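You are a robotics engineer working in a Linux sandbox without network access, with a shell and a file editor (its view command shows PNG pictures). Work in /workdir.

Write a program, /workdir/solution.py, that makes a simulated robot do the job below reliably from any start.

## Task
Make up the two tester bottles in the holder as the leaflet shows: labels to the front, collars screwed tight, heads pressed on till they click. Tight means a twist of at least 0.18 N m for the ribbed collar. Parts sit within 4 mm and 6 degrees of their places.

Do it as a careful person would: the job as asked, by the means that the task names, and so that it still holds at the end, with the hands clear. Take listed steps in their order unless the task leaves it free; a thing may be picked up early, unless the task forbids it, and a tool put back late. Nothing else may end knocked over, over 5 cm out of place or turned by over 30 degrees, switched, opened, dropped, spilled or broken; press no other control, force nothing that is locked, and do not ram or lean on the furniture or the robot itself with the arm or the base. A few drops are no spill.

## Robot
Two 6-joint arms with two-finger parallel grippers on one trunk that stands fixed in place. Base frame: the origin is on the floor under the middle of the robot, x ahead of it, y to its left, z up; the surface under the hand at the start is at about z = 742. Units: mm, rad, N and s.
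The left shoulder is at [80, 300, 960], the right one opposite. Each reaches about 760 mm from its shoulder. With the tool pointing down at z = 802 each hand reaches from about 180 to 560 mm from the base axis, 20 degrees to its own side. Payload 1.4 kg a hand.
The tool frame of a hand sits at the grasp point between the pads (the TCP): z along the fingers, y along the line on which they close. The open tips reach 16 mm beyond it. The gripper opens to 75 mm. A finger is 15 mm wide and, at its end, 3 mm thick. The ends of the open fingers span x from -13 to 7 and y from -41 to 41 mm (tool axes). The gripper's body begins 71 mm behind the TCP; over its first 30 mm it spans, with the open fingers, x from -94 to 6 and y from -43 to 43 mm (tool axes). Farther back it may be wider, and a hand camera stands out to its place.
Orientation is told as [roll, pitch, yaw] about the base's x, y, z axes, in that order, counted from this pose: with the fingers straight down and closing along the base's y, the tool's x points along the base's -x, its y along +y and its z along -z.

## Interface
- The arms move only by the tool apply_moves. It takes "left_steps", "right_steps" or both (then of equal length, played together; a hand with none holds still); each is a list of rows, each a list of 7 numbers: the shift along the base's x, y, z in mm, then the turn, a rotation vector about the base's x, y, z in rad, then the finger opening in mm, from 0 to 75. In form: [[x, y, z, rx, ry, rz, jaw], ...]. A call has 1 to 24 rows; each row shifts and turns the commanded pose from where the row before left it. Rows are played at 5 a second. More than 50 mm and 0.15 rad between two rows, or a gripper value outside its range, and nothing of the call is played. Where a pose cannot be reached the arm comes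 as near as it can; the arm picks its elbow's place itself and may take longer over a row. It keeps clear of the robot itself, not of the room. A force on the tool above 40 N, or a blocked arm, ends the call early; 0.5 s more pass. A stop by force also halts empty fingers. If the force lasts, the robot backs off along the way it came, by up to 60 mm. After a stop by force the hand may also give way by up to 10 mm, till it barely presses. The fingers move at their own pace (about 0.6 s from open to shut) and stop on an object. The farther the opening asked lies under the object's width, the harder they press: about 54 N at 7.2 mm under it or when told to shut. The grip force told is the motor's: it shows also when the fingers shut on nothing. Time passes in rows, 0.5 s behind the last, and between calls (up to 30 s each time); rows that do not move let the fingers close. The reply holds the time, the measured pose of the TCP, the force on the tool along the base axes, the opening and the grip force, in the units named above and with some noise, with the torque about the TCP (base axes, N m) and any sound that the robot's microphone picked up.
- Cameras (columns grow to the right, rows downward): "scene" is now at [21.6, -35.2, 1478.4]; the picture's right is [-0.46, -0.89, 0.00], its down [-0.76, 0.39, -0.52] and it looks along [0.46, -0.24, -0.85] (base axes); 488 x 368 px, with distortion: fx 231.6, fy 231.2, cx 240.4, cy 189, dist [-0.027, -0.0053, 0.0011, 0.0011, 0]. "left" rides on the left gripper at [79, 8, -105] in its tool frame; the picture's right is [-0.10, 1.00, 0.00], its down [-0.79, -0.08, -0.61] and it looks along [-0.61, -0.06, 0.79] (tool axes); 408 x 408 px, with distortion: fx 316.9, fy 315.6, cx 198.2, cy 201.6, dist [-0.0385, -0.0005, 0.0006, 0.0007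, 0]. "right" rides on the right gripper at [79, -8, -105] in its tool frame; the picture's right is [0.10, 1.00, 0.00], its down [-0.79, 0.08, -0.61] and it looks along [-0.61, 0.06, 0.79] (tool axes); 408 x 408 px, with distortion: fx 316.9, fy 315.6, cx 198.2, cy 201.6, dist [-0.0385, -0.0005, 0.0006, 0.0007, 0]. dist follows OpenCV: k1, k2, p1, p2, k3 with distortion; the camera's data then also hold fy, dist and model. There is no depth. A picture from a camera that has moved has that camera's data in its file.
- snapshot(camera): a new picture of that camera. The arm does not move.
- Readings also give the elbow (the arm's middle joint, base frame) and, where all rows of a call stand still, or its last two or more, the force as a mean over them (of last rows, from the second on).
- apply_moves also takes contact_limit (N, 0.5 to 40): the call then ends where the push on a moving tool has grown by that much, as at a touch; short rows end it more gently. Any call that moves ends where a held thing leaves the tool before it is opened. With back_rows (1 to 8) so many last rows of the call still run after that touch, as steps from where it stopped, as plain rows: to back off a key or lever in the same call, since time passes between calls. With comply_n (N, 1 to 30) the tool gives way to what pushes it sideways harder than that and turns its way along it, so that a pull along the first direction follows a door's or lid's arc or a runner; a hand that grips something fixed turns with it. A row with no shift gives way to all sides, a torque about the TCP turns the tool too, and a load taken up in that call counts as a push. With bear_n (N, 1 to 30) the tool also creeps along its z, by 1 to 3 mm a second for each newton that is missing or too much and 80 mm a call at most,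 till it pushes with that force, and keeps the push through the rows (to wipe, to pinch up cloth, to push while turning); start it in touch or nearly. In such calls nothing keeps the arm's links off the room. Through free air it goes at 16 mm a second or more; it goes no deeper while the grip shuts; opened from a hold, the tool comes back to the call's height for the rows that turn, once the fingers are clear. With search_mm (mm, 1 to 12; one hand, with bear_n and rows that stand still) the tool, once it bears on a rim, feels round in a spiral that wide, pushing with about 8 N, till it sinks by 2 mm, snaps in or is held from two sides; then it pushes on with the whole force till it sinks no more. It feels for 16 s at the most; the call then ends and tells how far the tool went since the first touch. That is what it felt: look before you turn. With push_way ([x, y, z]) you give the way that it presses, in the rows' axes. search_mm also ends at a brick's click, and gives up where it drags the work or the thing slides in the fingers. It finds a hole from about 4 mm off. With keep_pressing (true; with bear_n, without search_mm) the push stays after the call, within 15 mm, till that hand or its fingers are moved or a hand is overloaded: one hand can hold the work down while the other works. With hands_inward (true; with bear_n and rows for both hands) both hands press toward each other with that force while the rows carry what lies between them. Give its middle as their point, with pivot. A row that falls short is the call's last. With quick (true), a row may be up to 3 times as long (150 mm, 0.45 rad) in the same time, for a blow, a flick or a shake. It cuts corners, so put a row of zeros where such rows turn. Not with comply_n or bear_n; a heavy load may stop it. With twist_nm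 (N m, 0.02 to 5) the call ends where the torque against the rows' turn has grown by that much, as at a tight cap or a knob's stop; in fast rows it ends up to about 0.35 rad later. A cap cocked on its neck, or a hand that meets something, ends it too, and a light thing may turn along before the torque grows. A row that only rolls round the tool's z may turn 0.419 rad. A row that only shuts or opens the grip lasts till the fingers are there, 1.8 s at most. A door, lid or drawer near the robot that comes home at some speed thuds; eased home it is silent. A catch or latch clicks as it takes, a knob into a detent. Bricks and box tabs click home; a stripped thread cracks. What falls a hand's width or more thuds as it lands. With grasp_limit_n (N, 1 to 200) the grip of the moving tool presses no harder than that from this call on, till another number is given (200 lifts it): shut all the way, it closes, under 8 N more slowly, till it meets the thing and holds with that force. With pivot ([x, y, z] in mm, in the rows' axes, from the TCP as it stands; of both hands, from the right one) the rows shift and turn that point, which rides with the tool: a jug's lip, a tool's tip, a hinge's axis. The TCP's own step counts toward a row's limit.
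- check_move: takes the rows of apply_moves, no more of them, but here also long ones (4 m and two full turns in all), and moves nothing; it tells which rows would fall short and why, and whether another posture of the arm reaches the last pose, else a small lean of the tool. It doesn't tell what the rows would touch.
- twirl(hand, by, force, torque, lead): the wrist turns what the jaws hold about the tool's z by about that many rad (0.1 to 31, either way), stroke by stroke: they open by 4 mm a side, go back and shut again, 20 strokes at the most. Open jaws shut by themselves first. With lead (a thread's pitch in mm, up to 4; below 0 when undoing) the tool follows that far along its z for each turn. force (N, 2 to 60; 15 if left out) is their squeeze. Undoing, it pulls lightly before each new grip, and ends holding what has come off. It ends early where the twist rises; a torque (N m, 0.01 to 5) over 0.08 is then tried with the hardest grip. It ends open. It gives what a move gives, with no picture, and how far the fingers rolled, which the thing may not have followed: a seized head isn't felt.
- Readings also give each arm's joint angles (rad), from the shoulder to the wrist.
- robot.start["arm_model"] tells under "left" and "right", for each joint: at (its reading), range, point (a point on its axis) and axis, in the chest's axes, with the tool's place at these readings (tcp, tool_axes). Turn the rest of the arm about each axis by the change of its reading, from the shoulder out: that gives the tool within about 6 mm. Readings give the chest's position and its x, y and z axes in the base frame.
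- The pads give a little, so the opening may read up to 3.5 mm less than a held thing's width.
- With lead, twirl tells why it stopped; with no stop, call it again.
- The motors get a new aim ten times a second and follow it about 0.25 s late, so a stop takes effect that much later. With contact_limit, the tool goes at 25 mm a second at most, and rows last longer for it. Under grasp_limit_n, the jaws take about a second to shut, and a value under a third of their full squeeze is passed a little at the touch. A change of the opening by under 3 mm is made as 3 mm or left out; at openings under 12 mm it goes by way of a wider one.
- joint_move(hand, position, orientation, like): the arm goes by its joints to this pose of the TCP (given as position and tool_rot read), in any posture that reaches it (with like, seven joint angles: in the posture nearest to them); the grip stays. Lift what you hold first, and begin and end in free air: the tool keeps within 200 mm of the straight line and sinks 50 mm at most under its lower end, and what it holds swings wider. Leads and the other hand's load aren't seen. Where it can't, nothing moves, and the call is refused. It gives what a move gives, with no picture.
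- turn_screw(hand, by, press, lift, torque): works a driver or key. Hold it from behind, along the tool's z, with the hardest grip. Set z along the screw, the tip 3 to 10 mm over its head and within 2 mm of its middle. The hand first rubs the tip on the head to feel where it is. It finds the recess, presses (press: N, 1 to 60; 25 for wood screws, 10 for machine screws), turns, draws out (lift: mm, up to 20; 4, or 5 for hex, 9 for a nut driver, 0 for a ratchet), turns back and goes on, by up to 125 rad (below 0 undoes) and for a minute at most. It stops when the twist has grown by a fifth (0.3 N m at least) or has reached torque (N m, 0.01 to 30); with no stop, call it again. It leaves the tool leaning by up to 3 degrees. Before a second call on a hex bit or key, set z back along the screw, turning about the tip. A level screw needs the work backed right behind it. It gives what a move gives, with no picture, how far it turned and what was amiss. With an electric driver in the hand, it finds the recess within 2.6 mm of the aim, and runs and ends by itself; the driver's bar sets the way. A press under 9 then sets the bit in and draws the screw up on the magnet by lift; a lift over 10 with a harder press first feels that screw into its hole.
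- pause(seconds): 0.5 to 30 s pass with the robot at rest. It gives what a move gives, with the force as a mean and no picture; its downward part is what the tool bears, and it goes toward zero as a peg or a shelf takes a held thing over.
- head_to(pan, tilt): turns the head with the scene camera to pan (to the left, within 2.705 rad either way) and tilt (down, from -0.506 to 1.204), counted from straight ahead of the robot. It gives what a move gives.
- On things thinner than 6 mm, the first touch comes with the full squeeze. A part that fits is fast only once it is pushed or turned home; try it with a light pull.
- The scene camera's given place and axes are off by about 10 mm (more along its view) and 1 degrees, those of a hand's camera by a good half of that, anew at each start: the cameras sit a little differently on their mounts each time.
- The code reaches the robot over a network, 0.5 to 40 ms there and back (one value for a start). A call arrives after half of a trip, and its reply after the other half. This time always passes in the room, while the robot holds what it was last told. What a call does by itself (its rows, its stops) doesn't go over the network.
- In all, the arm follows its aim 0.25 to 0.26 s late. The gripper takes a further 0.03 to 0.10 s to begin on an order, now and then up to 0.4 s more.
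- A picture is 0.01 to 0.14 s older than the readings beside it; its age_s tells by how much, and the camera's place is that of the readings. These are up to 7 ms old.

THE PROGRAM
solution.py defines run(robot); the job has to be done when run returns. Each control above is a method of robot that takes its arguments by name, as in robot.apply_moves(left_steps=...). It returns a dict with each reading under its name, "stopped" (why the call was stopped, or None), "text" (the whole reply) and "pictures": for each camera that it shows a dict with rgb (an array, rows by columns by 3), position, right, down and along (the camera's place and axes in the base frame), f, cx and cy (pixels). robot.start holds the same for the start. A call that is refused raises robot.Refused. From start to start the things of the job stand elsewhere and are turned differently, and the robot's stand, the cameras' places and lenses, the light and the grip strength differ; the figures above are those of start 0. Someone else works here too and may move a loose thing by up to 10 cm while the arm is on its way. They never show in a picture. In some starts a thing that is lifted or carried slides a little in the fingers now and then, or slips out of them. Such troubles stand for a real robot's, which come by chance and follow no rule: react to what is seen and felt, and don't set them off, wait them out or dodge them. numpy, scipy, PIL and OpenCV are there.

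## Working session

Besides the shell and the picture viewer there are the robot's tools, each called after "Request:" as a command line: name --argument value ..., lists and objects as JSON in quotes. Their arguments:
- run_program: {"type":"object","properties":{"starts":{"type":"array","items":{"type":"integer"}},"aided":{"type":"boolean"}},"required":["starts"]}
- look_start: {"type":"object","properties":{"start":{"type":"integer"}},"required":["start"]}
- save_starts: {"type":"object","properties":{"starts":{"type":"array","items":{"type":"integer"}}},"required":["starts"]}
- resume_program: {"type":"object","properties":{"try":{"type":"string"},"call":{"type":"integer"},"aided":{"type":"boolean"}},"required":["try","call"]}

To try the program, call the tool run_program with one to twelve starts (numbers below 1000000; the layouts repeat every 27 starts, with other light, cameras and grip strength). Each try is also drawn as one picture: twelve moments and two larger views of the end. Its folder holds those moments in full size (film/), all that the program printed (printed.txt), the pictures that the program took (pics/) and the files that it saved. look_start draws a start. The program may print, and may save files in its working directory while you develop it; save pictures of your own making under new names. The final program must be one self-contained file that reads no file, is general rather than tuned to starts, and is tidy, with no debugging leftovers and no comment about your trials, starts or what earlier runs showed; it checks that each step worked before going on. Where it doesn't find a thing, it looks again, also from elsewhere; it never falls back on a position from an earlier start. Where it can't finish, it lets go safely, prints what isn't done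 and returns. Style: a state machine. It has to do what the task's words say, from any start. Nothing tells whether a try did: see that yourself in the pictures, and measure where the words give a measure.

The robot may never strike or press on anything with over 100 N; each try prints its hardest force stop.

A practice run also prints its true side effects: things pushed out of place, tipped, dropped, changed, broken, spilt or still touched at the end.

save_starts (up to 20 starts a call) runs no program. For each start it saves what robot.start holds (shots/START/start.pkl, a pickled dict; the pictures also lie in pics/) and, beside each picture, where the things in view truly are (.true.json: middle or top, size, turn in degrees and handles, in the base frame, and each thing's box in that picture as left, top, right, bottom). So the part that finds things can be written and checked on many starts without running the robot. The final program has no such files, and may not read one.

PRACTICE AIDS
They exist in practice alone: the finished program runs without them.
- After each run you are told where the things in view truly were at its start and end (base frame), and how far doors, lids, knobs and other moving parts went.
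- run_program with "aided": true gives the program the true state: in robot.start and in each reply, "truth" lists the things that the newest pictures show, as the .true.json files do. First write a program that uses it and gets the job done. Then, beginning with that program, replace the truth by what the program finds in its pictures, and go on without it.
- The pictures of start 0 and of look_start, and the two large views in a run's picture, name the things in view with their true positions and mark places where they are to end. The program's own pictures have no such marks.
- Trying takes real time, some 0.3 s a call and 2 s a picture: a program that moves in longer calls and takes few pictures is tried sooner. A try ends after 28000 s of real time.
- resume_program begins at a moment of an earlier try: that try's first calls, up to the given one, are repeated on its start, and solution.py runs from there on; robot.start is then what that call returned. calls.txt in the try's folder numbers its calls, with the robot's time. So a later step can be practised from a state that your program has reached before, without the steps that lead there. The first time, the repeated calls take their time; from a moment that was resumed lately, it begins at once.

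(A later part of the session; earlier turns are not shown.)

```bash
cd /workdir; cat src/b_shapes.py
```

```text
# -------------------------------------------------------------------------------------- shapes

# Tone of each paint against the wooden top, and its spread: log brightness, green, warmth.
PAINTS = {
    "other": ((0.1, 0.0, -0.2), (0.6, 0.1, 0.12)),
    "wood": ((0.0, 0.0, 0.0), (0.15, 0.02, 0.04)),
    "board": ((-0.4, -0.06, -0.3), (0.2, 0.02, 0.04)),
    "plate": ((0.1, -0.06, -0.25), (0.25, 0.02, 0.05)),
    "pocket": ((-0.6, -0.06, -0.3), (0.25, 0.02, 0.04)),
    "yellow": ((0.0, 0.3, 0.3), (0.2, 0.08, 0.1)),
    "green": ((-0.7, 0.6, -0.4), (0.3, 0.15, 0.08)),
    "pink": ((-0.3, -0.6, 0.0), (0.3, 0.15, 0.08)),
    "white": ((0.2, -0.05, -0.22), (0.35, 0.02, 0.04)),
    "black": ((-1.1, -0.06, -0.24), (0.3, 0.03, 0.05)),
}
PAINT = {name: index for index, name in enumerate(PAINTS)}
PAINT_TONE, PAINT_SPREAD = np.moveaxis(np.array(list(PAINTS.values())), 1, 0)
SKYLIGHT = 0.35
CORNERS = np.array(list(itertools.product((-1, 1), repeat=3)), float)


def ray_span(planes, eye, rays):
    """Where rays enter and leave a convex body, and through which planes."""
    rate = rays @ planes[:, :3].T + 1e-12
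    reach = -(planes[:, :3] @ eye + planes[:, 3]) / rate
    enter, leave = np.where(rate < 0, reach, -np.inf), np.where(rate > 0, reach, np.inf)
    return enter.max(1), leave.min(1), enter.argmax(1), leave.argmin(1)


@dataclass
class Solid:
    """A convex body, perhaps with a convex bore. An edge row is point, tangent, rounding, length."""
    paint: str
    corners: np.ndarray
    planes: np.ndarray
    edges: np.ndarray
    bore: np.ndarray = None

    def placed(self, T):
        def moved(planes):
            return None if planes is None else planes @ inverse(T)
        edges = np.hstack([carry(T, self.edges[:, :3]), self.edges[:, 3:6] @ T[:3, :3].T, self.edges[:, 6:]])
        return Solid(self.paint, carry(T, self.corners), moved(self.planes), edges, moved(self.bore))

    def distance(self, points):
        outside = (points @ self.planes[:, :3].T + self.planes[:, 3]).max(-1)
        if self.bore is None:
            return outside
        return np.maximum(outside, -(points @ self.bore[:, :3].T + self.bore[:, 3]).max(-1))

    def hit(self, eye, rays, shrink):
        """Distance along each ray to the body, made thinner by shrink, and the normal there."""
        thinner = np.array([0, 0, 0, shrink])
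        enter, leave, face, _ = ray_span(self.planes + thinner, eye, rays)
        normal = self.planes[face, :3]
        if self.bore is not None:
            bore_enter, bore_leave, _, wall = ray_span(self.bore - thinner, eye, rays)
            inside = (bore_enter <= enter) & (enter < bore_leave)
            enter = np.where(inside, bore_leave, enter)
            normal = np.where(inside[:, None], -self.bore[wall, :3], normal)
        return np.where((0 < enter) & (enter < leave), enter, np.inf), normal


def bounding_planes(corners, normals, rounding=0.0):
    return np.column_stack([normals, -(corners @ normals.T).max(0) - rounding])


def compass(count):
    angles = np.arange(count) * 2 * np.pi / count
    return np.column_stack([np.cos(angles), np.sin(angles), np.zeros(count)])


def straight_edge(start, end, radii=(0.0, 0.0)):
    """Edge rows along a sharp edge, or along both outlines of a rod."""
    start, end = np.asarray(start, float), np.asarray(end, float)
    length = np.linalg.norm(end - start)
    count = int(np.clip(length / 1.2, 1, 50))
    part = (np.arange(count) + 0.5) / count
    rows = np.column_stack([start + np.outer(part, end - start), np.tile(unit(end - start), (count, 1)),
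                            np.interp(part, (0, 1), radii), np.full(count, length / count)])
    return np.vstack([rows, rows * [1, 1, 1, 1, 1, 1, -1, 1]]) if any(radii) else rows


def round_edge(radius, height):
    count = int(5 * radius)
    out = compass(count)
    return np.column_stack([radius * out + height * Z, np.cross(Z, out), np.zeros(count),
                            np.full(count, 2 * np.pi * radius / count)])


def box_edges(corners, rounding=0.0):
    return [straight_edge(a, b, (rounding, rounding)) for a, b in itertools.combinations(corners, 2)
            if np.count_nonzero(a - b) == 1 and np.linalg.norm(a - b) > 1]


def block(paint, centre, size, rounding=0.0, wall=None):
    """A box with sharp or rounded edges; with a wall, it is open at top and bottom."""
    corners = centre + CORNERS * (np.array(size) / 2 - rounding)
    normals = np.vstack([np.eye(3), -np.eye(3)])
    if rounding:
        normals = unit(np.vstack([compass(16), compass(8) + Z, compass(8) - Z, Z, -Z]))
    edges, bore = box_edges(corners, rounding), None
    if wall:
        inner = corners - CORNERS * [wall, wall, 0]
        edges, bore = edges + box_edges(inner), bounding_planes(inner, compass(4))
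    return Solid(paint, centre + CORNERS * size / 2, bounding_planes(corners, normals, rounding),
                 np.vstack(edges), bore)


def sticker(paint, centre, size):
    """A flat patch; one of its sizes is zero."""
    solid = block(paint, centre, np.maximum(size, 0.3))
    solid.edges = np.vstack(box_edges(np.unique(centre + CORNERS * size / 2, axis=0)))
    return solid


def barrel(paint, bottom, top, radius, top_radius=None, bore=None, rims=(True, True)):
    """A cylinder, cone or tube about the z axis."""
    top_radius = top_radius or radius
    out = compass(24)
    corners = np.vstack([radius * out + bottom * Z, top_radius * out + top * Z])
    normals = np.vstack([unit(out + Z * (radius - top_radius) / (top - bottom)), Z, -Z])
    edges = [straight_edge(bottom * Z, top * Z, (radius, top_radius))]
    edges += itertools.compress([round_edge(radius, bottom), round_edge(top_radius, top)], rims)
    if bore:
        edges += [round_edge(bore, bottom), round_edge(bore, top)]
    return Solid(paint, corners, bounding_planes(corners, normals), np.vstack(edges),
                 bounding_planes(bore * out, out) if bore else None)


def pipe(paint, start, end, radius, rims):
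    start, end = np.array(start, float), np.array(end, float)
    return barrel(paint, 0, np.linalg.norm(end - start), radius, rims=rims).placed(aligned(shift(start), end - start))


def hull(paint, corners, outline=()):
    edges = [straight_edge(a, b) for a, b in zip(outline, outline[1:])]
    planes = np.unique(ConvexHull(corners).equations.round(5), axis=0)
    return Solid(paint, np.array(corners, float), planes, np.vstack(edges + [np.zeros((0, 8))]))


def beads(start, end, radius, end_radius=None):
    """A row of balls (centre, radius), which stand in for a moving body when room is checked."""
    ends = np.array([[*start, radius], [*end, end_radius or radius]], float)
    return np.linspace(*ends, int(np.linalg.norm(ends[1, :3] - ends[0, :3]) / max(ends[:, 3].mean(), 5)) + 2)


class Shape:
    def __init__(self, solids, balls=()):
        self.solids = solids
        self.balls = np.vstack([np.zeros((0, 4)), *balls])
        self.edges = np.vstack([solid.edges for solid in solids])
        self.corners = np.vstack([solid.corners for solid in solids])
        self.box = bounding_planes(self.corners, np.vstack([np.eye(3), -np.eye(3)]))
        self.middle = (self.corners.min(0) + self.corners.max(0)) / 2

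    def distance(self, points, matters=np.inf):
        """Lower bound of the points' distances, worked out in detail where it is under matters."""
        result = (np.abs(points - self.middle) + self.box[:3, 3] + self.middle).max(-1)
        near = result < matters
        if near.any():
            result[near] = np.min([solid.distance(points[near]) for solid in self.solids], 0)
        return result


# Every thing has its origin in the middle of its foot; its front faces along -x.
PLATE_TOP, POCKET_TOP, POCKET_X, POCKET_Y = 12.0, 52.0, 5.8, 50.0
BOARD_TOP, RACK_TOP, RACK_X, RACK_HOLE_Y = 8.0, 168.0, 48.0, 35.0
SHOULDER_TOP, NECK_TOP = 130.0, 160.0
FLANGE, STEM_STEP, STEM_TOP = 148.0, 176.0, 186.0

HOLDER = Shape([block("plate", (0, 0, PLATE_TOP / 2), (100, 220, PLATE_TOP)),
                sticker("yellow", (-39, 0, PLATE_TOP), (22, 120.4, 0)),
                *(block("pocket", (POCKET_X, y, 32), (54, 72, 40), wall=5.8) for y in (POCKET_Y, -POCKET_Y))])
BOTTLE_BOARD = Shape([block("board", (0, 0, 4), (160, 190, BOARD_TOP))])
PUMP_BOARD = Shape([block("board", (0, 0, 4), (160, 210, BOARD_TOP)),
                    block("board", (RACK_X, 0, RACK_TOP - 1.5), (36, 150, 3)),
                    *(block("board", (RACK_X, y, 86.5), (35.6, 5.8, 157)) for y in (72, -72))])
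PUMP = Shape([barrel("white", 0, 106, 2.5, rims=(True, False)), barrel("white", 106, 116, 2.5, 7, rims=()),
              barrel("white", 116, FLANGE, 7, rims=()), barrel("white", FLANGE, 150, 11.6),
              barrel("white", 150, STEM_STEP, 5.7), barrel("white", STEM_STEP, 184.5, 4.1, rims=()),
              barrel("white", 184.5, STEM_TOP, 4.1, 3, rims=(False, True))],
             [beads(2 * Z, 110 * Z, 3), beads(118 * Z, 180 * Z, 7), [(0, 0, 149, 10)]])
COLLAR = Shape([barrel("white", 0, 18, 16, bore=13, rims=(True, False)),
                barrel("white", 18, 20, 16, bore=6.3, rims=(False, True))],
               [beads(11 * out + 5 * Z, 11 * out + 15 * Z, 5) for out in compass(8)])
HEAD = Shape([barrel("black", 0, 11, 8.3, rims=(True, False)), barrel("black", 11, 21, 12, rims=(True, False)),
              barrel("black", 21, 22, 12, 11.2, rims=(False, True)),
              pipe("black", (-11.5, 0, 16.5), (-30.5, 0, 16.5), 3.5, ()),
              pipe("black", (-30, 0, 16.6), (-36.3, 0, 12.6), 3.4, (False, True))],
             [[(0, 0, 8, 8), (0, 0, 13, 12)], beads((-14, 0, 16.5), (-35, 0, 14), 4)])


def bottle_shape(paint):
    return Shape([block(paint, (0, 0, SHOULDER_TOP / 2), (38, 56, SHOULDER_TOP), rounding=7.5),
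                  barrel(paint, SHOULDER_TOP, NECK_TOP, 11.7, bore=9),
                  sticker("white", (-19, 0, 78), (0, 38.2, 54)), sticker("black", (-19, 0, 111), (0, 38.2, 12))],
                 [beads((x, y, 10), (x, y, 120), 10) for x in (-9, 9) for y in (-18, 0, 18)]
                 + [beads(135 * Z, 148 * Z, 12)])


def ring_shape(paint):
    return Shape([barrel(paint, 0, 12, 18.4, bore=13.4)], [[(*(14 * out + 6 * Z), 5) for out in compass(12)]])


# The robot's own parts: a finger (at zero opening) and the palm in the tool's frame, then the links.
FINGER_OUTLINE = np.array([(6.4, 24.16, -52.4), (6, 7.53, -11.81), (5.94, 2.65, 15.72), (4.69, 0.25, 16.34),
                           (-7.51, -0.33, 13.21), (-52.4, 2.21, -37.57)])
FINGER_WAIST = [(6, 7.53, -11.81), (6, 1.1, -11.81), (-29.6, 0.92, -11.81), (-29.6, 4.5, -11.81)]
FINGER_ROOT = [(6.4, 24.16, -52.4), (6, 2.5, -52.4), (-66, 3, -52.4), (-66, 20, -52.4)]


def finger_shape(side):
    mirror = np.array([1, side, 1])
    tip = np.vstack([FINGER_OUTLINE[2:5], [(-7.5, 2.4, 13.2)], FINGER_WAIST]) * mirror
    balls = np.vstack([beads((4, 1.5, 14), (2.5, 4, -12), 2, 3.5), beads((-6, 1.5, 12), (-26, 3, -12), 2, 3),
                       beads((-1, 1.5, 14), (-12, 4, -12), 2, 3.5), beads((2, 5, -17), (-4, 13, -56), 4, 11),
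                       beads((-15, 5, -17), (-30, 13, -56), 4, 11), beads((-30, 4, -17), (-58, 13, -56), 4, 11),
                       beads((-72, 13, -63), (-90, 13, -66), 11)])
    return Shape([hull("black", tip, FINGER_OUTLINE * mirror),
                  hull("black", np.vstack([FINGER_WAIST, FINGER_ROOT]) * mirror),
                  hull("black", ((-46, 13.5, -62) + CORNERS * (52.5, 11, 10)) * mirror)], [balls * [1, side, 1, 1]])


FINGERS = {side: finger_shape(side) for side in (1, -1)}
PALM = Shape([block("black", (-44, 0, -76), (101, 88, 30)), pipe("black", (-44, 0, -195), (-44, 0, -90), 30, ())],
             [beads((x, -30, -77), (x, 30, -77), 16) for x in (-8, -32, -56, -80)]
             + [beads((-44, 0, -110), (-44, 0, -180), 33), [(-80, 0, -100, 18)]])
HAND_CAMERA = Shape([block("black", (84, 0, -115), (40, 44, 40)), pipe("black", (-16, 0, -118), (80, 0, -118), 12, ())],
                    [[(84, 0, -113, 26)], beads((-10, 0, -118), (65, 0, -118), 12)])
LINKS = [Shape([barrel("other", -radius, length + radius, radius)], [beads(0 * Z, length * Z, radius)])
         for length, radius in ((UPPER_ARM, 50), (FOREARM, 45), (WRIST_LINK - 30, 52))]
TABLE = Shape([block("wood", (500, 0, -50), (1400, 2400, 100))])
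BACKDROP = Shape([block("other", (445, 0, 300), (400, 2400, 600))])
```

```bash
cd /workdir; cat src/c_vision.py
```

```text
# -------------------------------------------------------------------------------------- vision

OPPONENTS = np.array([[1 / 3, 1 / 3, 1 / 3], [-0.5, 1, -0.5], [0.5, 0, -0.5]], np.float32)


def sample(image, pixels):
    flat = pixels.reshape(len(pixels), -1, 2).astype(np.float32)
    values = cv2.remap(image, flat, None, cv2.INTER_LINEAR, borderMode=cv2.BORDER_REPLICATE)
    return values.reshape(pixels.shape[:-1] + image.shape[2:])


class Picture:
    """One picture with its lens; points and rays are in the camera's frame."""

    def __init__(self, camera, data):
        self.camera = camera
        left, _, right = np.linalg.svd(np.column_stack([data["right"], data["down"], data["along"]]))
        self.read_pose = pose(left @ right, data["position"])
        self.focal = np.array([data["f"], data.get("fy", data["f"])])
        self.centre = np.array([data["cx"], data["cy"]])
        self.distortion = np.array(data.get("dist", np.zeros(5)), float)
        self.size = np.array(data["rgb"].shape[1::-1])
        self.colour = cv2.GaussianBlur(np.asarray(data["rgb"], np.float32), (0, 0), 0.7)
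        self.tone = np.log(self.colour + 12) @ OPPONENTS.T

    def distort(self, flat):
        k1, k2, p1, p2, k3 = self.distortion
        x, y = flat[..., 0], flat[..., 1]
        r2 = np.minimum(x * x + y * y, 3.0)
        scale = 1 + r2 * (k1 + r2 * (k2 + r2 * k3))
        return np.stack([x * scale + 2 * p1 * x * y + p2 * (r2 + 2 * x * x),
                         y * scale + 2 * p2 * x * y + p1 * (r2 + 2 * y * y)], -1)

    def project(self, points):
        flat = np.clip(points[..., :2] / np.maximum(points[..., 2:], 1e-3), -9, 9)
        return self.distort(flat) * self.focal + self.centre

    def rays(self, pixels):
        flat = wanted = (pixels - self.centre) / self.focal
        for _ in range(6):
            flat = flat + wanted - self.distort(flat)
        return unit(np.concatenate([flat, np.ones_like(flat[..., :1])], -1))

    def shows(self, pixels, border=4):
        return np.all((pixels > border) & (pixels < self.size - 1 - border), -1)


def cast(bodies, eye, rays, shrink=0.0):
    """What each ray meets among (shape, pose) bodies: distance, paint, normal, and body and solid number."""
    depth, normal = np.full(len(rays), np.inf), np.zeros((len(rays), 3))
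    paint, source = np.zeros(len(rays), int), np.full((len(rays), 2), -1)
    for body, (shape, T) in enumerate(bodies):
        local_eye, local_rays = carry(inverse(T), eye), rays @ T[:3, :3]
        enter, leave, _, _ = ray_span(shape.box, local_eye, local_rays)
        near = np.flatnonzero((enter < leave) & (leave > 0) & (enter < depth))
        for number, solid in enumerate(shape.solids if len(near) else ()):
            reach, facing = solid.hit(local_eye, local_rays[near], shrink)
            closer = reach < depth[near]
            rows = near[closer]
            depth[rows], normal[rows] = reach[closer], facing[closer] @ T[:3, :3].T
            paint[rows], source[rows] = PAINT[solid.paint], (body, number)
    return depth, paint, normal, source


class Outline:
    """The edge points that some bodies should show in a picture, and the contrast due across each."""
    SPACING = 2.5

    def __init__(self, picture, camera, subjects, bodies):
        eye, to_camera = origin(camera), inverse(camera)
        edges = np.vstack([shape.edges for shape, _ in subjects])
        owner = np.concatenate([np.full(len(shape.edges), i) for i, (shape, _) in enumerate(subjects)])
        point = np.vstack([carry(T, shape.edges[:, :3]) for shape, T in subjects])
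        tangent = np.vstack([shape.edges[:, 3:6] @ T[:3, :3].T for shape, T in subjects])
        rounding = edges[:, 6:7]
        across = np.cross(tangent, point - eye)
        sine = np.clip(rounding / (np.linalg.norm(across, axis=1, keepdims=True) + 1e-9), -1, 1)
        point = point + rounding * (unit(across) * np.sqrt(1 - sine ** 2) + np.cross(tangent, unit(across)) * sine)
        reach = np.linalg.norm(point - eye, axis=1)
        across = np.cross(tangent, unit(point - eye))
        length = edges[:, 7] * np.linalg.norm(across, axis=1) * picture.focal[0] / reach
        chosen = np.arange(len(point)) * 0.618034 % 1 < length / self.SPACING
        keep = np.flatnonzero(chosen & picture.shows(picture.project(carry(to_camera, point))))
        keep = keep[cast(bodies, eye, unit(point[keep] - eye), shrink=0.6)[0] > reach[keep] - 0.5]

        ray, aside = unit(point[keep] - eye), unit(across[keep]) * np.maximum(1.3 / picture.focal[0], 0.8 / reach[keep, None])
        (depth_a, paint_a, normal_a, source_a), (depth_b, paint_b, normal_b, source_b) = (
            cast(bodies, eye, unit(ray + side * aside)) for side in (1, -1))
        apart = np.abs(np.minimum(depth_a, 1e4) - np.minimum(depth_b, 1e4)) > 8
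        creased = np.sum(normal_a * normal_b, 1) < 0.6
        one_solid = np.all(source_a == source_b, 1)
        real = ((paint_a != paint_b) | apart | creased) & ~(one_solid & (rounding[keep, 0] != 0))
        real &= np.minimum(depth_a, depth_b) > reach[keep] - 25
        contrast = PAINT_TONE[paint_a] - PAINT_TONE[paint_b]
        contrast[:, 0] += SKYLIGHT * (normal_a[:, 2] - normal_b[:, 2])
        keep = keep[real]

        self.picture, self.owner, self.reach = picture, owner[keep], reach[keep]
        self.contrast = contrast[real]
        self.variance = (PAINT_SPREAD[paint_a] ** 2 + PAINT_SPREAD[paint_b] ** 2)[real] + (0.3 * self.contrast) ** 2
        self.outward = np.where(depth_a > depth_b, 1.0, -1.0)[real] * ~one_solid[real]
        local = carry(to_camera, point[keep])
        self.pixel = picture.project(local)
        by_shift = np.stack([picture.project(local + 0.01 * axis) - self.pixel for axis in camera[:3, :3]], -1) * 100
        self.by_twist = np.concatenate([np.cross(point[keep, None], by_shift), by_shift], -1)
        self.along = unit(np.einsum("nij,nj->ni", by_shift, tangent[keep]))
        self.normal = self.along[:, ::-1] * [1, -1]

    def __len__(self):
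        return len(self.owner)

    def rough_match(self, rows, pixels, blur):
        """How well each trial placing of some edge points shows their contrast in a blurred picture."""
        tone = cv2.GaussianBlur(self.picture.tone, (0, 0), blur)
        probe = self.normal[rows] * (blur + 0.5)
        telling = self.contrast[rows] / self.variance[rows]
        telling *= 3 / (np.sum(telling * self.contrast[rows], 1, keepdims=True) + 1)
        seen = sample(tone, pixels + probe) - sample(tone, pixels - probe)
        return np.tanh(np.einsum("knc,nc->kn", seen, telling))

    def crossings(self, width):
        """The picture's edges within width of each point, along its normal: offsets and their merit."""
        steps = np.arange(-width - 2, width + 2.1, 0.5)
        line = self.pixel[:, None] + steps[:, None] * self.normal[:, None]
        colour = np.mean([sample(self.picture.colour, line + k * self.along[:, None]) for k in (-1.2, 0, 1.2)], 0)
        slope = np.linalg.norm(colour[:, 2:] - colour[:, :-2], axis=2)
        before, here, after = slope[:, 2:-4], slope[:, 3:-3], slope[:, 4:-2]
        offset = steps[4:-4] + 0.25 * np.clip((before - after) / (before - 2 * here + after - 1e-6), -1, 1)
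        tone = np.log(colour + 12) @ OPPONENTS.T
        seen = tone[:, 8:] - tone[:, :-8]
        misfit = np.sum((seen - 0.8 * self.contrast[:, None]) ** 2 / self.variance[:, None], 2)
        strongest = cv2.dilate(here, np.ones((1, 13)))
        merit = here ** 2 / (here ** 2 + 16) * here / (strongest + 1e-6) / (1 + (misfit / 7) ** 2)
        return offset, merit * ((here >= before) & (here > after))
```

```bash
cd /workdir; cat src/d_world.py
```

```text
# --------------------------------------------------------------------------------------- world

class Thing:
    """Something on the bench. Its pose counts from the hand that holds it, or else from the room."""

    def __init__(self, world, name, shape):
        self.world, self.name, self.shape = world, name, shape
        self.slot = world.allot(np.zeros(6))
        self.nominal, self.hand, self.known = np.eye(4), None, False

    @property
    def local(self):
        return self.nominal @ from_twist(self.world.state[self.slot])

    @property
    def pose(self):
        return self.hand.pose @ self.local if self.hand else self.local

    def bodies(self):
        return [(self.shape, self.pose)]

    def jacobian(self):
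        result = self.hand.jacobian() if self.hand else np.zeros((6, len(self.world.state)))
        result[:, self.slot] = adjoint(self.pose)
        return result


class Arm:
    """An arm's readings and the errors that lie between them and its true pose."""
    PLAY = np.array([0.07, 0.07, 0.09, 0.12, 0.12, 0.15]) * DEG

    def __init__(self, world, name, start):
        self.world, self.name, self.side = world, name, 1 if name == "left" else -1
        self.zeros = world.allot(np.array([1, 1, 1, 2.5, 2.5, 2.5]) * DEG)
        self.sag = world.allot(np.array([0, 0.08, 0.15, 0.6, 0.8, 0]) * DEG)
        self.play = world.allot(self.PLAY)
        self.footing = world.allot(spread(0.4, 8))
        self.mount = world.allot(spread(0.35, (4, 4, 7)))
        self.foot = shift(SHOULDER_AXIS * [1, self.side, 1])
        self.joints = None
        self.take_readings(start)
        self.read_mount = inverse(self.read_pose) @ Picture(name, start["pictures"][name]).read_pose

    def take_readings(self, reply):
        axes = Rotation.from_euler("xyz", reply[self.name + "_tool_rot"]).as_matrix()
        self.gap = reply[self.name + "_finger_gap"]
        self.move_to(pose(axes, reply[self.name + "_position"]) @ POINTING_DOWN)

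    def move_to(self, read_pose):
        joints = joints_for(self.side, read_pose)
        if self.joints is not None:
            travel = np.abs(joints - self.joints)
            self.world.fade(self.play, self.PLAY, np.exp(-(travel + 0.3 * travel.max()) / 0.15 - 0.004))
        self.read_pose, self.joints = read_pose, joints

    def joint_errors(self, joints):
        state = self.world.state
        return state[self.zeros] + state[self.play] + state[self.sag] * gravity_torques(self.side, joints)

    def stand(self):
        return self.foot @ from_twist(self.world.state[self.footing]) @ inverse(self.foot)

    def frames(self, joints):
        """True frames of the links and the tool at these joint readings."""
        stand = self.stand()
        return [stand @ frame for frame in link_frames(self.side, joints + self.joint_errors(joints))]

    def solve(self, tool):
        """Joint readings at which the tool truly has this pose."""
        joints = joints_for(self.side, inverse(self.stand()) @ tool)
        return joints - self.joint_errors(joints - self.world.state[self.zeros])

    @property
    def pose(self):
        return self.frames(self.joints)[-1]

    @property
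    def camera_mount(self):
        return self.read_mount @ from_twist(self.world.state[self.mount])

    def bodies(self):
        """The fingers, whose outline the arm's own camera is set by."""
        tool = self.pose
        return [(shape, tool @ shift(side * self.gap / 2 * Y)) for side, shape in FINGERS.items()]

    def bulk(self):
        frames = self.frames(self.joints)
        return self.bodies() + [(PALM, frames[-1]), (HAND_CAMERA, frames[-1]), *zip(LINKS, frames[1:])]

    def jacobian(self):
        frames = self.frames(self.joints)
        axes = (-self.side * Z, Y, Y, Y, -self.side * X, -self.side * Z)
        by_joint = np.column_stack([adjoint(frame)[:, :3] @ axis for frame, axis in zip(frames[:5] + frames[4:5], axes)])
        result = np.zeros((6, len(self.world.state)))
        result[:, self.zeros] = result[:, self.play] = by_joint
        result[:, self.sag] = by_joint * gravity_torques(self.side, self.joints)
        result[:, self.footing] = adjoint(self.foot)
        return result


@dataclass
class Match:
    """How many edge points of a thing were due in a picture, and what share of them was there."""
    due: int = 0
    share: float = 0.0

    @property
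    def good(self):
        return self.due >= 10 and self.share >= 0.55

    @property
    def bad(self):
        return self.due >= 10 and self.share < 0.4


class World:
    """Kalman filter over the errors of arms and cameras and the poses of the things."""

    def __init__(self, start):
        self.state, self.covariance = np.zeros(0), np.zeros((0, 0))
        self.random = np.random.default_rng(0)
        self.arms = {name: Arm(self, name, start) for name in ("left", "right")}
        self.head_mount = self.allot(spread(0.9, (7, 7, 12)))
        self.things = []
        self.table = self.add("table", TABLE)
        self.holder = self.add("holder", HOLDER)
        self.bottle_board = self.add("bottle board", BOTTLE_BOARD)
        self.pump_board = self.add("pump board", PUMP_BOARD)
        self.fixtures = [self.holder, self.bottle_board, self.pump_board]
        self.put(self.table, shift(742 * Z), spread(0, (0, 0, 8)))

    def allot(self, deviations):
        first = len(self.state)
        self.state = np.pad(self.state, (0, len(deviations)))
        self.covariance = np.diag(np.concatenate([np.diag(self.covariance), deviations ** 2]))
        return slice(first, len(self.state))

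    def add(self, name, shape):
        self.things.append(Thing(self, name, shape))
        return self.things[-1]

    def remember(self):
        return self.state.copy(), self.covariance.copy(), [(t.nominal, t.hand, t.known) for t in self.things]

    def recall(self, memory):
        self.state, self.covariance = memory[0].copy(), memory[1].copy()
        for thing, kept in zip(self.things, memory[2]):
            thing.nominal, thing.hand, thing.known = kept

    def fade(self, slot, deviations, kept):
        self.state[slot] *= kept
        self.covariance[slot] *= kept[:, None]
        self.covariance[:, slot] *= kept
        self.covariance[slot, slot] += np.diag(deviations ** 2 * (1 - kept ** 2))

    def loosen(self, thing, deviations, frame=None):
        """Admits that a thing may have moved by so much, along and about the axes of a frame."""
        into = np.eye(6) if frame is None else adjoint(inverse(thing.pose) @ frame)
        self.covariance[thing.slot, thing.slot] += into * deviations ** 2 @ into.T

    def put(self, thing, at, deviations, beside=None, hand=None, frame=None):
        """Takes a thing to be at a pose, known that well from another thing or arm, or from the room."""
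        follows = beside.jacobian() if beside else np.zeros((6, len(self.state)))
        change = np.eye(len(self.state))
        change[thing.slot] = adjoint(inverse(at)) @ (follows - hand.jacobian() if hand else follows)
        self.covariance = change @ self.covariance @ change.T
        self.state[thing.slot] = 0
        thing.nominal, thing.hand, thing.known = inverse(hand.pose) @ at if hand else at, hand, True
        self.loosen(thing, deviations, frame)

    def relative(self, thing, other, frame):
        return adjoint(inverse(frame)) @ (thing.jacobian() - other.jacobian())

    def doubt(self, thing, other, frame):
        """Standard deviations of a thing's pose against another, as a twist in a frame."""
        rows = self.relative(thing, other, frame)
        return np.sqrt(np.maximum(np.diag(rows @ self.covariance @ rows.T), 0))

    def tie(self, thing, other, at, deviations, frame=None):
        """Uses the knowledge that another thing keeps this one so near to a pose."""
        frame = at if frame is None else frame
        rows = self.relative(thing, other, frame)
        error = to_twist(inverse(frame) @ at @ inverse(thing.pose) @ frame)
        gain = self.covariance @ rows.T @ np.linalg.inv(rows @ self.covariance @ rows.T + np.diag(deviations ** 2))
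        self.state = self.state + gain @ error
        self.covariance = self.covariance - gain @ rows @ self.covariance

    def camera_pose(self, picture):
        if picture.camera in self.arms:
            return self.arms[picture.camera].pose @ self.arms[picture.camera].camera_mount
        return picture.read_pose @ from_twist(self.state[self.head_mount])

    def camera_jacobian(self, picture):
        arm = self.arms.get(picture.camera)
        result = arm.jacobian() if arm else np.zeros((6, len(self.state)))
        result[:, arm.mount if arm else self.head_mount] = adjoint(self.camera_pose(picture))
        return result

    def scenery(self, without=()):
        bodies = [(thing.shape, thing.pose) for thing in self.things if thing.known and thing not in without]
        return bodies + [(BACKDROP, self.holder.pose)] * self.holder.known

    def in_sight(self, camera, without=()):
        """All bodies that may show in a camera's pictures."""
        return self.scenery(without) + [body for arm in self.arms.values() for body in arm.bulk()
                                        if arm.name != camera or body[0] is not HAND_CAMERA]

    def outline(self, picture, subjects):
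        """The subjects' outline, the subject of each of its points, and how the state moves the points."""
        bodies = [(index, body) for index, subject in enumerate(subjects) for body in subject.bodies()]
        outline = Outline(picture, self.camera_pose(picture), [body for _, body in bodies], self.in_sight(picture.camera))
        subject_of = np.array([index for index, _ in bodies])[outline.owner]
        camera = self.camera_jacobian(picture)
        motion = np.zeros((len(outline), 2, len(self.state)))
        for index, subject in enumerate(subjects):
            motion[subject_of == index] = outline.by_twist[subject_of == index] @ (subject.jacobian() - camera)
        return outline, subject_of, motion

    def seek(self, picture, subjects):
        """Moves the state, within its doubt, to where the subjects roughly match the picture."""
        outline, subject_of, motion = self.outline(picture, subjects)
        share = np.minimum(1, 90 / np.bincount(subject_of, minlength=1).clip(1))[subject_of]
        rows = np.flatnonzero(self.random.random(len(outline)) < share)
        if len(rows) < 8:
            return
        values, vectors = np.linalg.eigh(self.covariance)
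        root = vectors * np.sqrt(np.maximum(values, 0))
        moves, sizes, ways = np.linalg.svd(motion[rows].reshape(2 * len(rows), -1) @ root, full_matrices=False)
        moves, ways = (moves * sizes)[:, :12], ways[:12]
        pixels = np.percentile(np.abs(moves), 95, axis=0)
        if pixels[0] < 1:
            return
        trials = self.random.normal(size=(1200, 12)) * 1.3 * (pixels > 0.5)
        for _ in range(7):
            trials[0] = trials.mean(0)
            width = np.max(trials.std(0) * pixels)
            placed = outline.pixel[rows] + (trials @ moves.T).reshape(len(trials), -1, 2)
            scores = outline.rough_match(rows, placed, np.clip(width / 3, 0.8, 5)).sum(1) - 0.5 * np.sum(trials ** 2, 1)
            best = trials[np.argsort(-scores)[:16]]
            if width < 1:
                break
            scatter = 0.45 * best.std(0) + 0.15 * trials.std(0)
            trials = best[self.random.integers(16, size=400) ** 2 // 16] + self.random.normal(size=(400, 12)) * scatter
        self.state = self.state + root @ (best[:4].mean(0) @ ways)

    def refine(self, picture, subjects, prior, width):
        """One robust step of the iterated update. Gives the pictures's information and the matches."""
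        outline, subject_of, motion = self.outline(picture, subjects)
        size = len(self.state)
        if not len(outline):
            return np.zeros((size, size)), [Match() for _ in subjects]
        offsets, merits = outline.crossings(width)
        member = subject_of[:, None] == np.arange(len(subjects))
        swelling = member * outline.outward[:, None]
        rows = np.hstack([np.einsum("ni,nij->nj", outline.normal, motion), swelling])
        covariance = np.pad(self.covariance, (0, len(subjects)))
        covariance[size:, size:] = np.eye(len(subjects)) * 0.2 ** 2
        variance = (0.25 ** 2 + (0.15 * picture.focal[0] / outline.reach) ** 2) * (2 + member.sum(0) / 40)[subject_of]
        change = np.pad(self.state - prior, (0, len(subjects)))
        offsets = offsets + (rows @ change)[:, None]
        each = np.arange(len(outline))
        for tolerance in np.geomspace(width / 2, 0.6, 5):
            misses = offsets - (rows @ change)[:, None]
            slack = np.hypot(tolerance, 0.25 * picture.focal[0] / outline.reach)
            votes = merits / (1 + (misses / slack[:, None]) ** 2 / 2) ** 2
            pick = votes.argmax(1)
            weighted = rows.T * (votes[each, pick] / variance)
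            information = weighted @ rows
            change = covariance @ np.linalg.solve(np.eye(len(change)) + information @ covariance,
                                                  weighted @ offsets[each, pick])
        self.state = prior + change[:size]
        found = np.minimum(votes[each, pick] / 0.4, 1)
        own = information[size:, size:] + np.linalg.inv(covariance[size:, size:])
        information = information[:size, :size] - information[:size, size:] @ np.linalg.solve(own, information[size:, :size])
        return information, [Match(int(m.sum()), float(found[m].sum() / max(m.sum(), 1))) for m in member.T]

    def observe(self, picture, subjects):
        """Updates the filter from a picture of things or own fingers, leaving out those that don't match."""
        prior, matches = self.state, {}
        while subjects:
            self.seek(picture, subjects)
            for width in (5, 3, 3):
                information, found = self.refine(picture, subjects, prior, width)
            matches.update(zip(subjects, found))
            doubtful = [s for s in subjects if matches[s].due and not matches[s].good]
            if not doubtful:
                updated = self.covariance @ np.linalg.inv(np.eye(len(prior)) + information @ self.covariance)
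                self.covariance = (updated + updated.T) / 2
                break
            self.state = prior
            subjects = [s for s in subjects if matches[s].good]
        return matches
```

```bash
cd /workdir; cat dev/core.py dev/t3.py dev/exlib.py dev/mont.py
```

```text
import glob,os
os.environ.setdefault('OMP_NUM_THREADS','1');os.environ.setdefault('OPENBLAS_NUM_THREADS','1')
for _f in sorted(glob.glob('/workdir/src/[a-y]_*.py')): exec(compile(open(_f).read(),_f,'exec'))
np.set_printoptions(suppress=True,linewidth=200,precision=2)
from core import *
import pickle,sys,time
q=np.array([.3,.2,1.5,.7,1.2,.5])
for s in(1,-1): assert abs(joints_for(s,link_frames(s,q)[-1])-q).max()<1e-6
stats={}
for run in sys.argv[1:]:
    d=pickle.load(open(run+'/log.pkl','rb'));obs,out=pickle.load(open(run+'/cams.pkl','rb'))
    w=World(d['start']);print((w.arms['right'].joints-np.delete(d['start']['right_joint angles'],2))*1000)
    P=[]
    for n,R,p in obs:
        t={'bottle holder':w.holder,'pump board':w.pump_board,'bottle board':w.bottle_board}.get(n)
        if t is None: t=w.add(n,bottle_shape(n.split()[0]) if n.endswith('bottle') else ring_shape(n.split()[0]) if 'ring' in n else {'pump':PUMP,'ribbed collar':COLLAR,'pump head':HEAD}[n])
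        P.append((t,pose(R,p)@shift(X*12.7*(n=='pump head'))))
    for t,T in P: w.put(t,shift(Z*(742-min(T[2,3] for _,T in P)))@T,spread((.05,.05,2),(3,3,.2)),beside=w.table)
    for i,l in enumerate(d['log']):
        h=l['cam'];pic=Picture(h,l['reply']['pictures'][h]);t0=time.time()
        for a in w.arms.values(): a.take_readings(l['last'])
        if h!='scene': a=w.arms[h];a.move_to(pic.read_pose@inverse(a.read_mount))
        if l['tag']=='jaw' and a.gap<25: continue
        b=inverse(w.holder.pose)@a.pose;sd=w.doubt(w.holder,a,shift(origin(a.pose)))
        m=w.observe(pic,[a] if l['tag']=='jaw' else w.things[1:])
        e=step_between(b,inverse(w.holder.pose)@a.pose)
        if run==sys.argv[1] and (i%30<12 or i%5==0): print(i,h[0],'%.1fs'%(time.time()-t0),e[:3]/DEG,e[3:],sd[3:],' '.join(f'{k.name[:1]}{k.name.split()[-1][:3]}{v.due}:{v.share:.2f}' for k,v in m.items() if v.due and (not v.good or k in(w.holder,a) or i==0)))
        if l['tag']!='jaw':
            px=np.mgrid[4:pic.size[1]-4:3,4:pic.size[0]-4:3][::-1].transpose(1,2,0).astype(float);C=w.camera_pose(pic)
            dep,pa,no,so=cast(w.in_sight(h),origin(C),pic.rays(px.reshape(-1,2))@C[:3,:3].T);tone=sample(pic.tone,px).reshape(-1,3)
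            tone=tone-np.median(tone[pa==1],0);tone[:,0]-=SKYLIGHT*(no[:,2]-1)
            for n,k in PAINT.items():
                mk=cv2.erode((pa==k).reshape(px.shape[:2]).astype(np.uint8),np.ones((2,2))).ravel()>0
                stats.setdefault(n,[]).append(np.c_[tone[mk],no[mk,2]][::1+mk.sum()//200])
    for a in w.arms.values(): print(w.state[a.zeros]/DEG,w.state[a.sag]/DEG,w.state[a.footing]/spread(1,1),w.state[a.mount]/spread(1,1))
for n,v in stats.items():
    v=np.vstack(v);print(n,len(v),np.median(v,0),(np.percentile(v,90,0)-np.percentile(v,10,0))/2.56,np.polyfit(v[:,3]+np.random.randn(len(v))*.01,v[:,0],1)[0].round(2))
import pickle, os, time
CAM = {"left": np.array([79.8, 6.6, -104.7]), "right": np.array([78.9, -8.2, -105.1])}
class Ex:
    def __init__(self, robot):
        self.robot = robot
        self.last = robot.start
        self.jaw = {"left": 75.0, "right": 75.0}
        self.log = []
        self.cmd = {h: self.pose(h) for h in SIDE}
    def pose(self, h):
        return np.array(self.last[h + "_position"], float), Rotation.from_euler("xyz", self.last[h + "_tool_rot"]).as_matrix() @ DOWN
    def go(self, h, p, R, jaw=None, step=40, hold=2, quiet=True, **kw):
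        if jaw is not None: self.jaw[h] = jaw
        p0, R0 = self.cmd[h]
        d = np.asarray(p, float) - p0; w = rotvec(R @ R0.T)
        n = max(1, int(np.ceil(max(np.linalg.norm(d) / step, np.linalg.norm(w) / 0.13))))
        rows = [list(map(float, [*(d / n), *(w / n), self.jaw[h]]))] * n + [[0, 0, 0, 0, 0, 0, self.jaw[h]]] * hold
        while rows:
            self.last = self.robot.apply_moves(**{h + "_steps": rows[:24]}, **kw); rows = rows[24:]
            if self.last["stopped"]: break
        self.cmd[h] = (np.asarray(p, float), R)
        p1, R1 = self.pose(h)
        if self.last["stopped"]: self.cmd[h] = (p1, R1)
        if not quiet: print("go", h, np.round(p), "err", (p1 - p).round(1), np.degrees(rotvec(R1 @ R.T)).round(2), "m", round(margin(h, p, R), 2), "F", self.last[h + "_contact_force"], self.last[h+"_finger_gap"], self.last["stopped"], list(self.last["pictures"]))
        return self.last
    def snap(self, cam, tag=""):
        r = self.robot.snapshot(camera=cam)
        self.log.append(dict(tag=tag, cam=cam, reply=r, last={k: v for k, v in self.last.items() if k != "pictures"}))
        return r["pictures"][cam]
    def view(self, h, target, dist, yaw, dip, roll=0.0):
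        R = tool_axes(yaw, np.radians(52.3) - dip, roll)
        along = R @ np.array([-0.61, -0.06 * SIDE[h], 0.79])
        return np.asarray(target, float) - dist * along - R @ CAM[h], R
    def save(self):
        pickle.dump(dict(start=self.robot.start, log=self.log), open("log.pkl", "wb"))
import sys,glob
from PIL import Image, ImageDraw
def mont(files,out,cols=4,scale=1):
    ims=[Image.open(f).convert('RGB') for f in files]
    W=max(i.size[0] for i in ims);H=max(i.size[1] for i in ims)
    W=int(W*scale);H=int(H*scale)
    rows=(len(ims)+cols-1)//cols
    m=Image.new('RGB',(W*min(cols,len(ims)),H*rows))
    for i,(f,im) in enumerate(zip(files,ims)):
        if 'left' in f or 'right' in f: im=im.rotate(180)
        im=im.resize((int(im.size[0]*scale),int(im.size[1]*scale)),Image.BICUBIC)
        ImageDraw.Draw(im).text((3,3),f.split('/')[-1],fill=(255,255,0))
        m.paste(im,((i%cols)*W,(i//cols)*H))
    m.save(out)
if __name__=='__main__':
    mont(sys.argv[3:],'/tmp/m.png',int(sys.argv[1]),float(sys.argv[2]))
```

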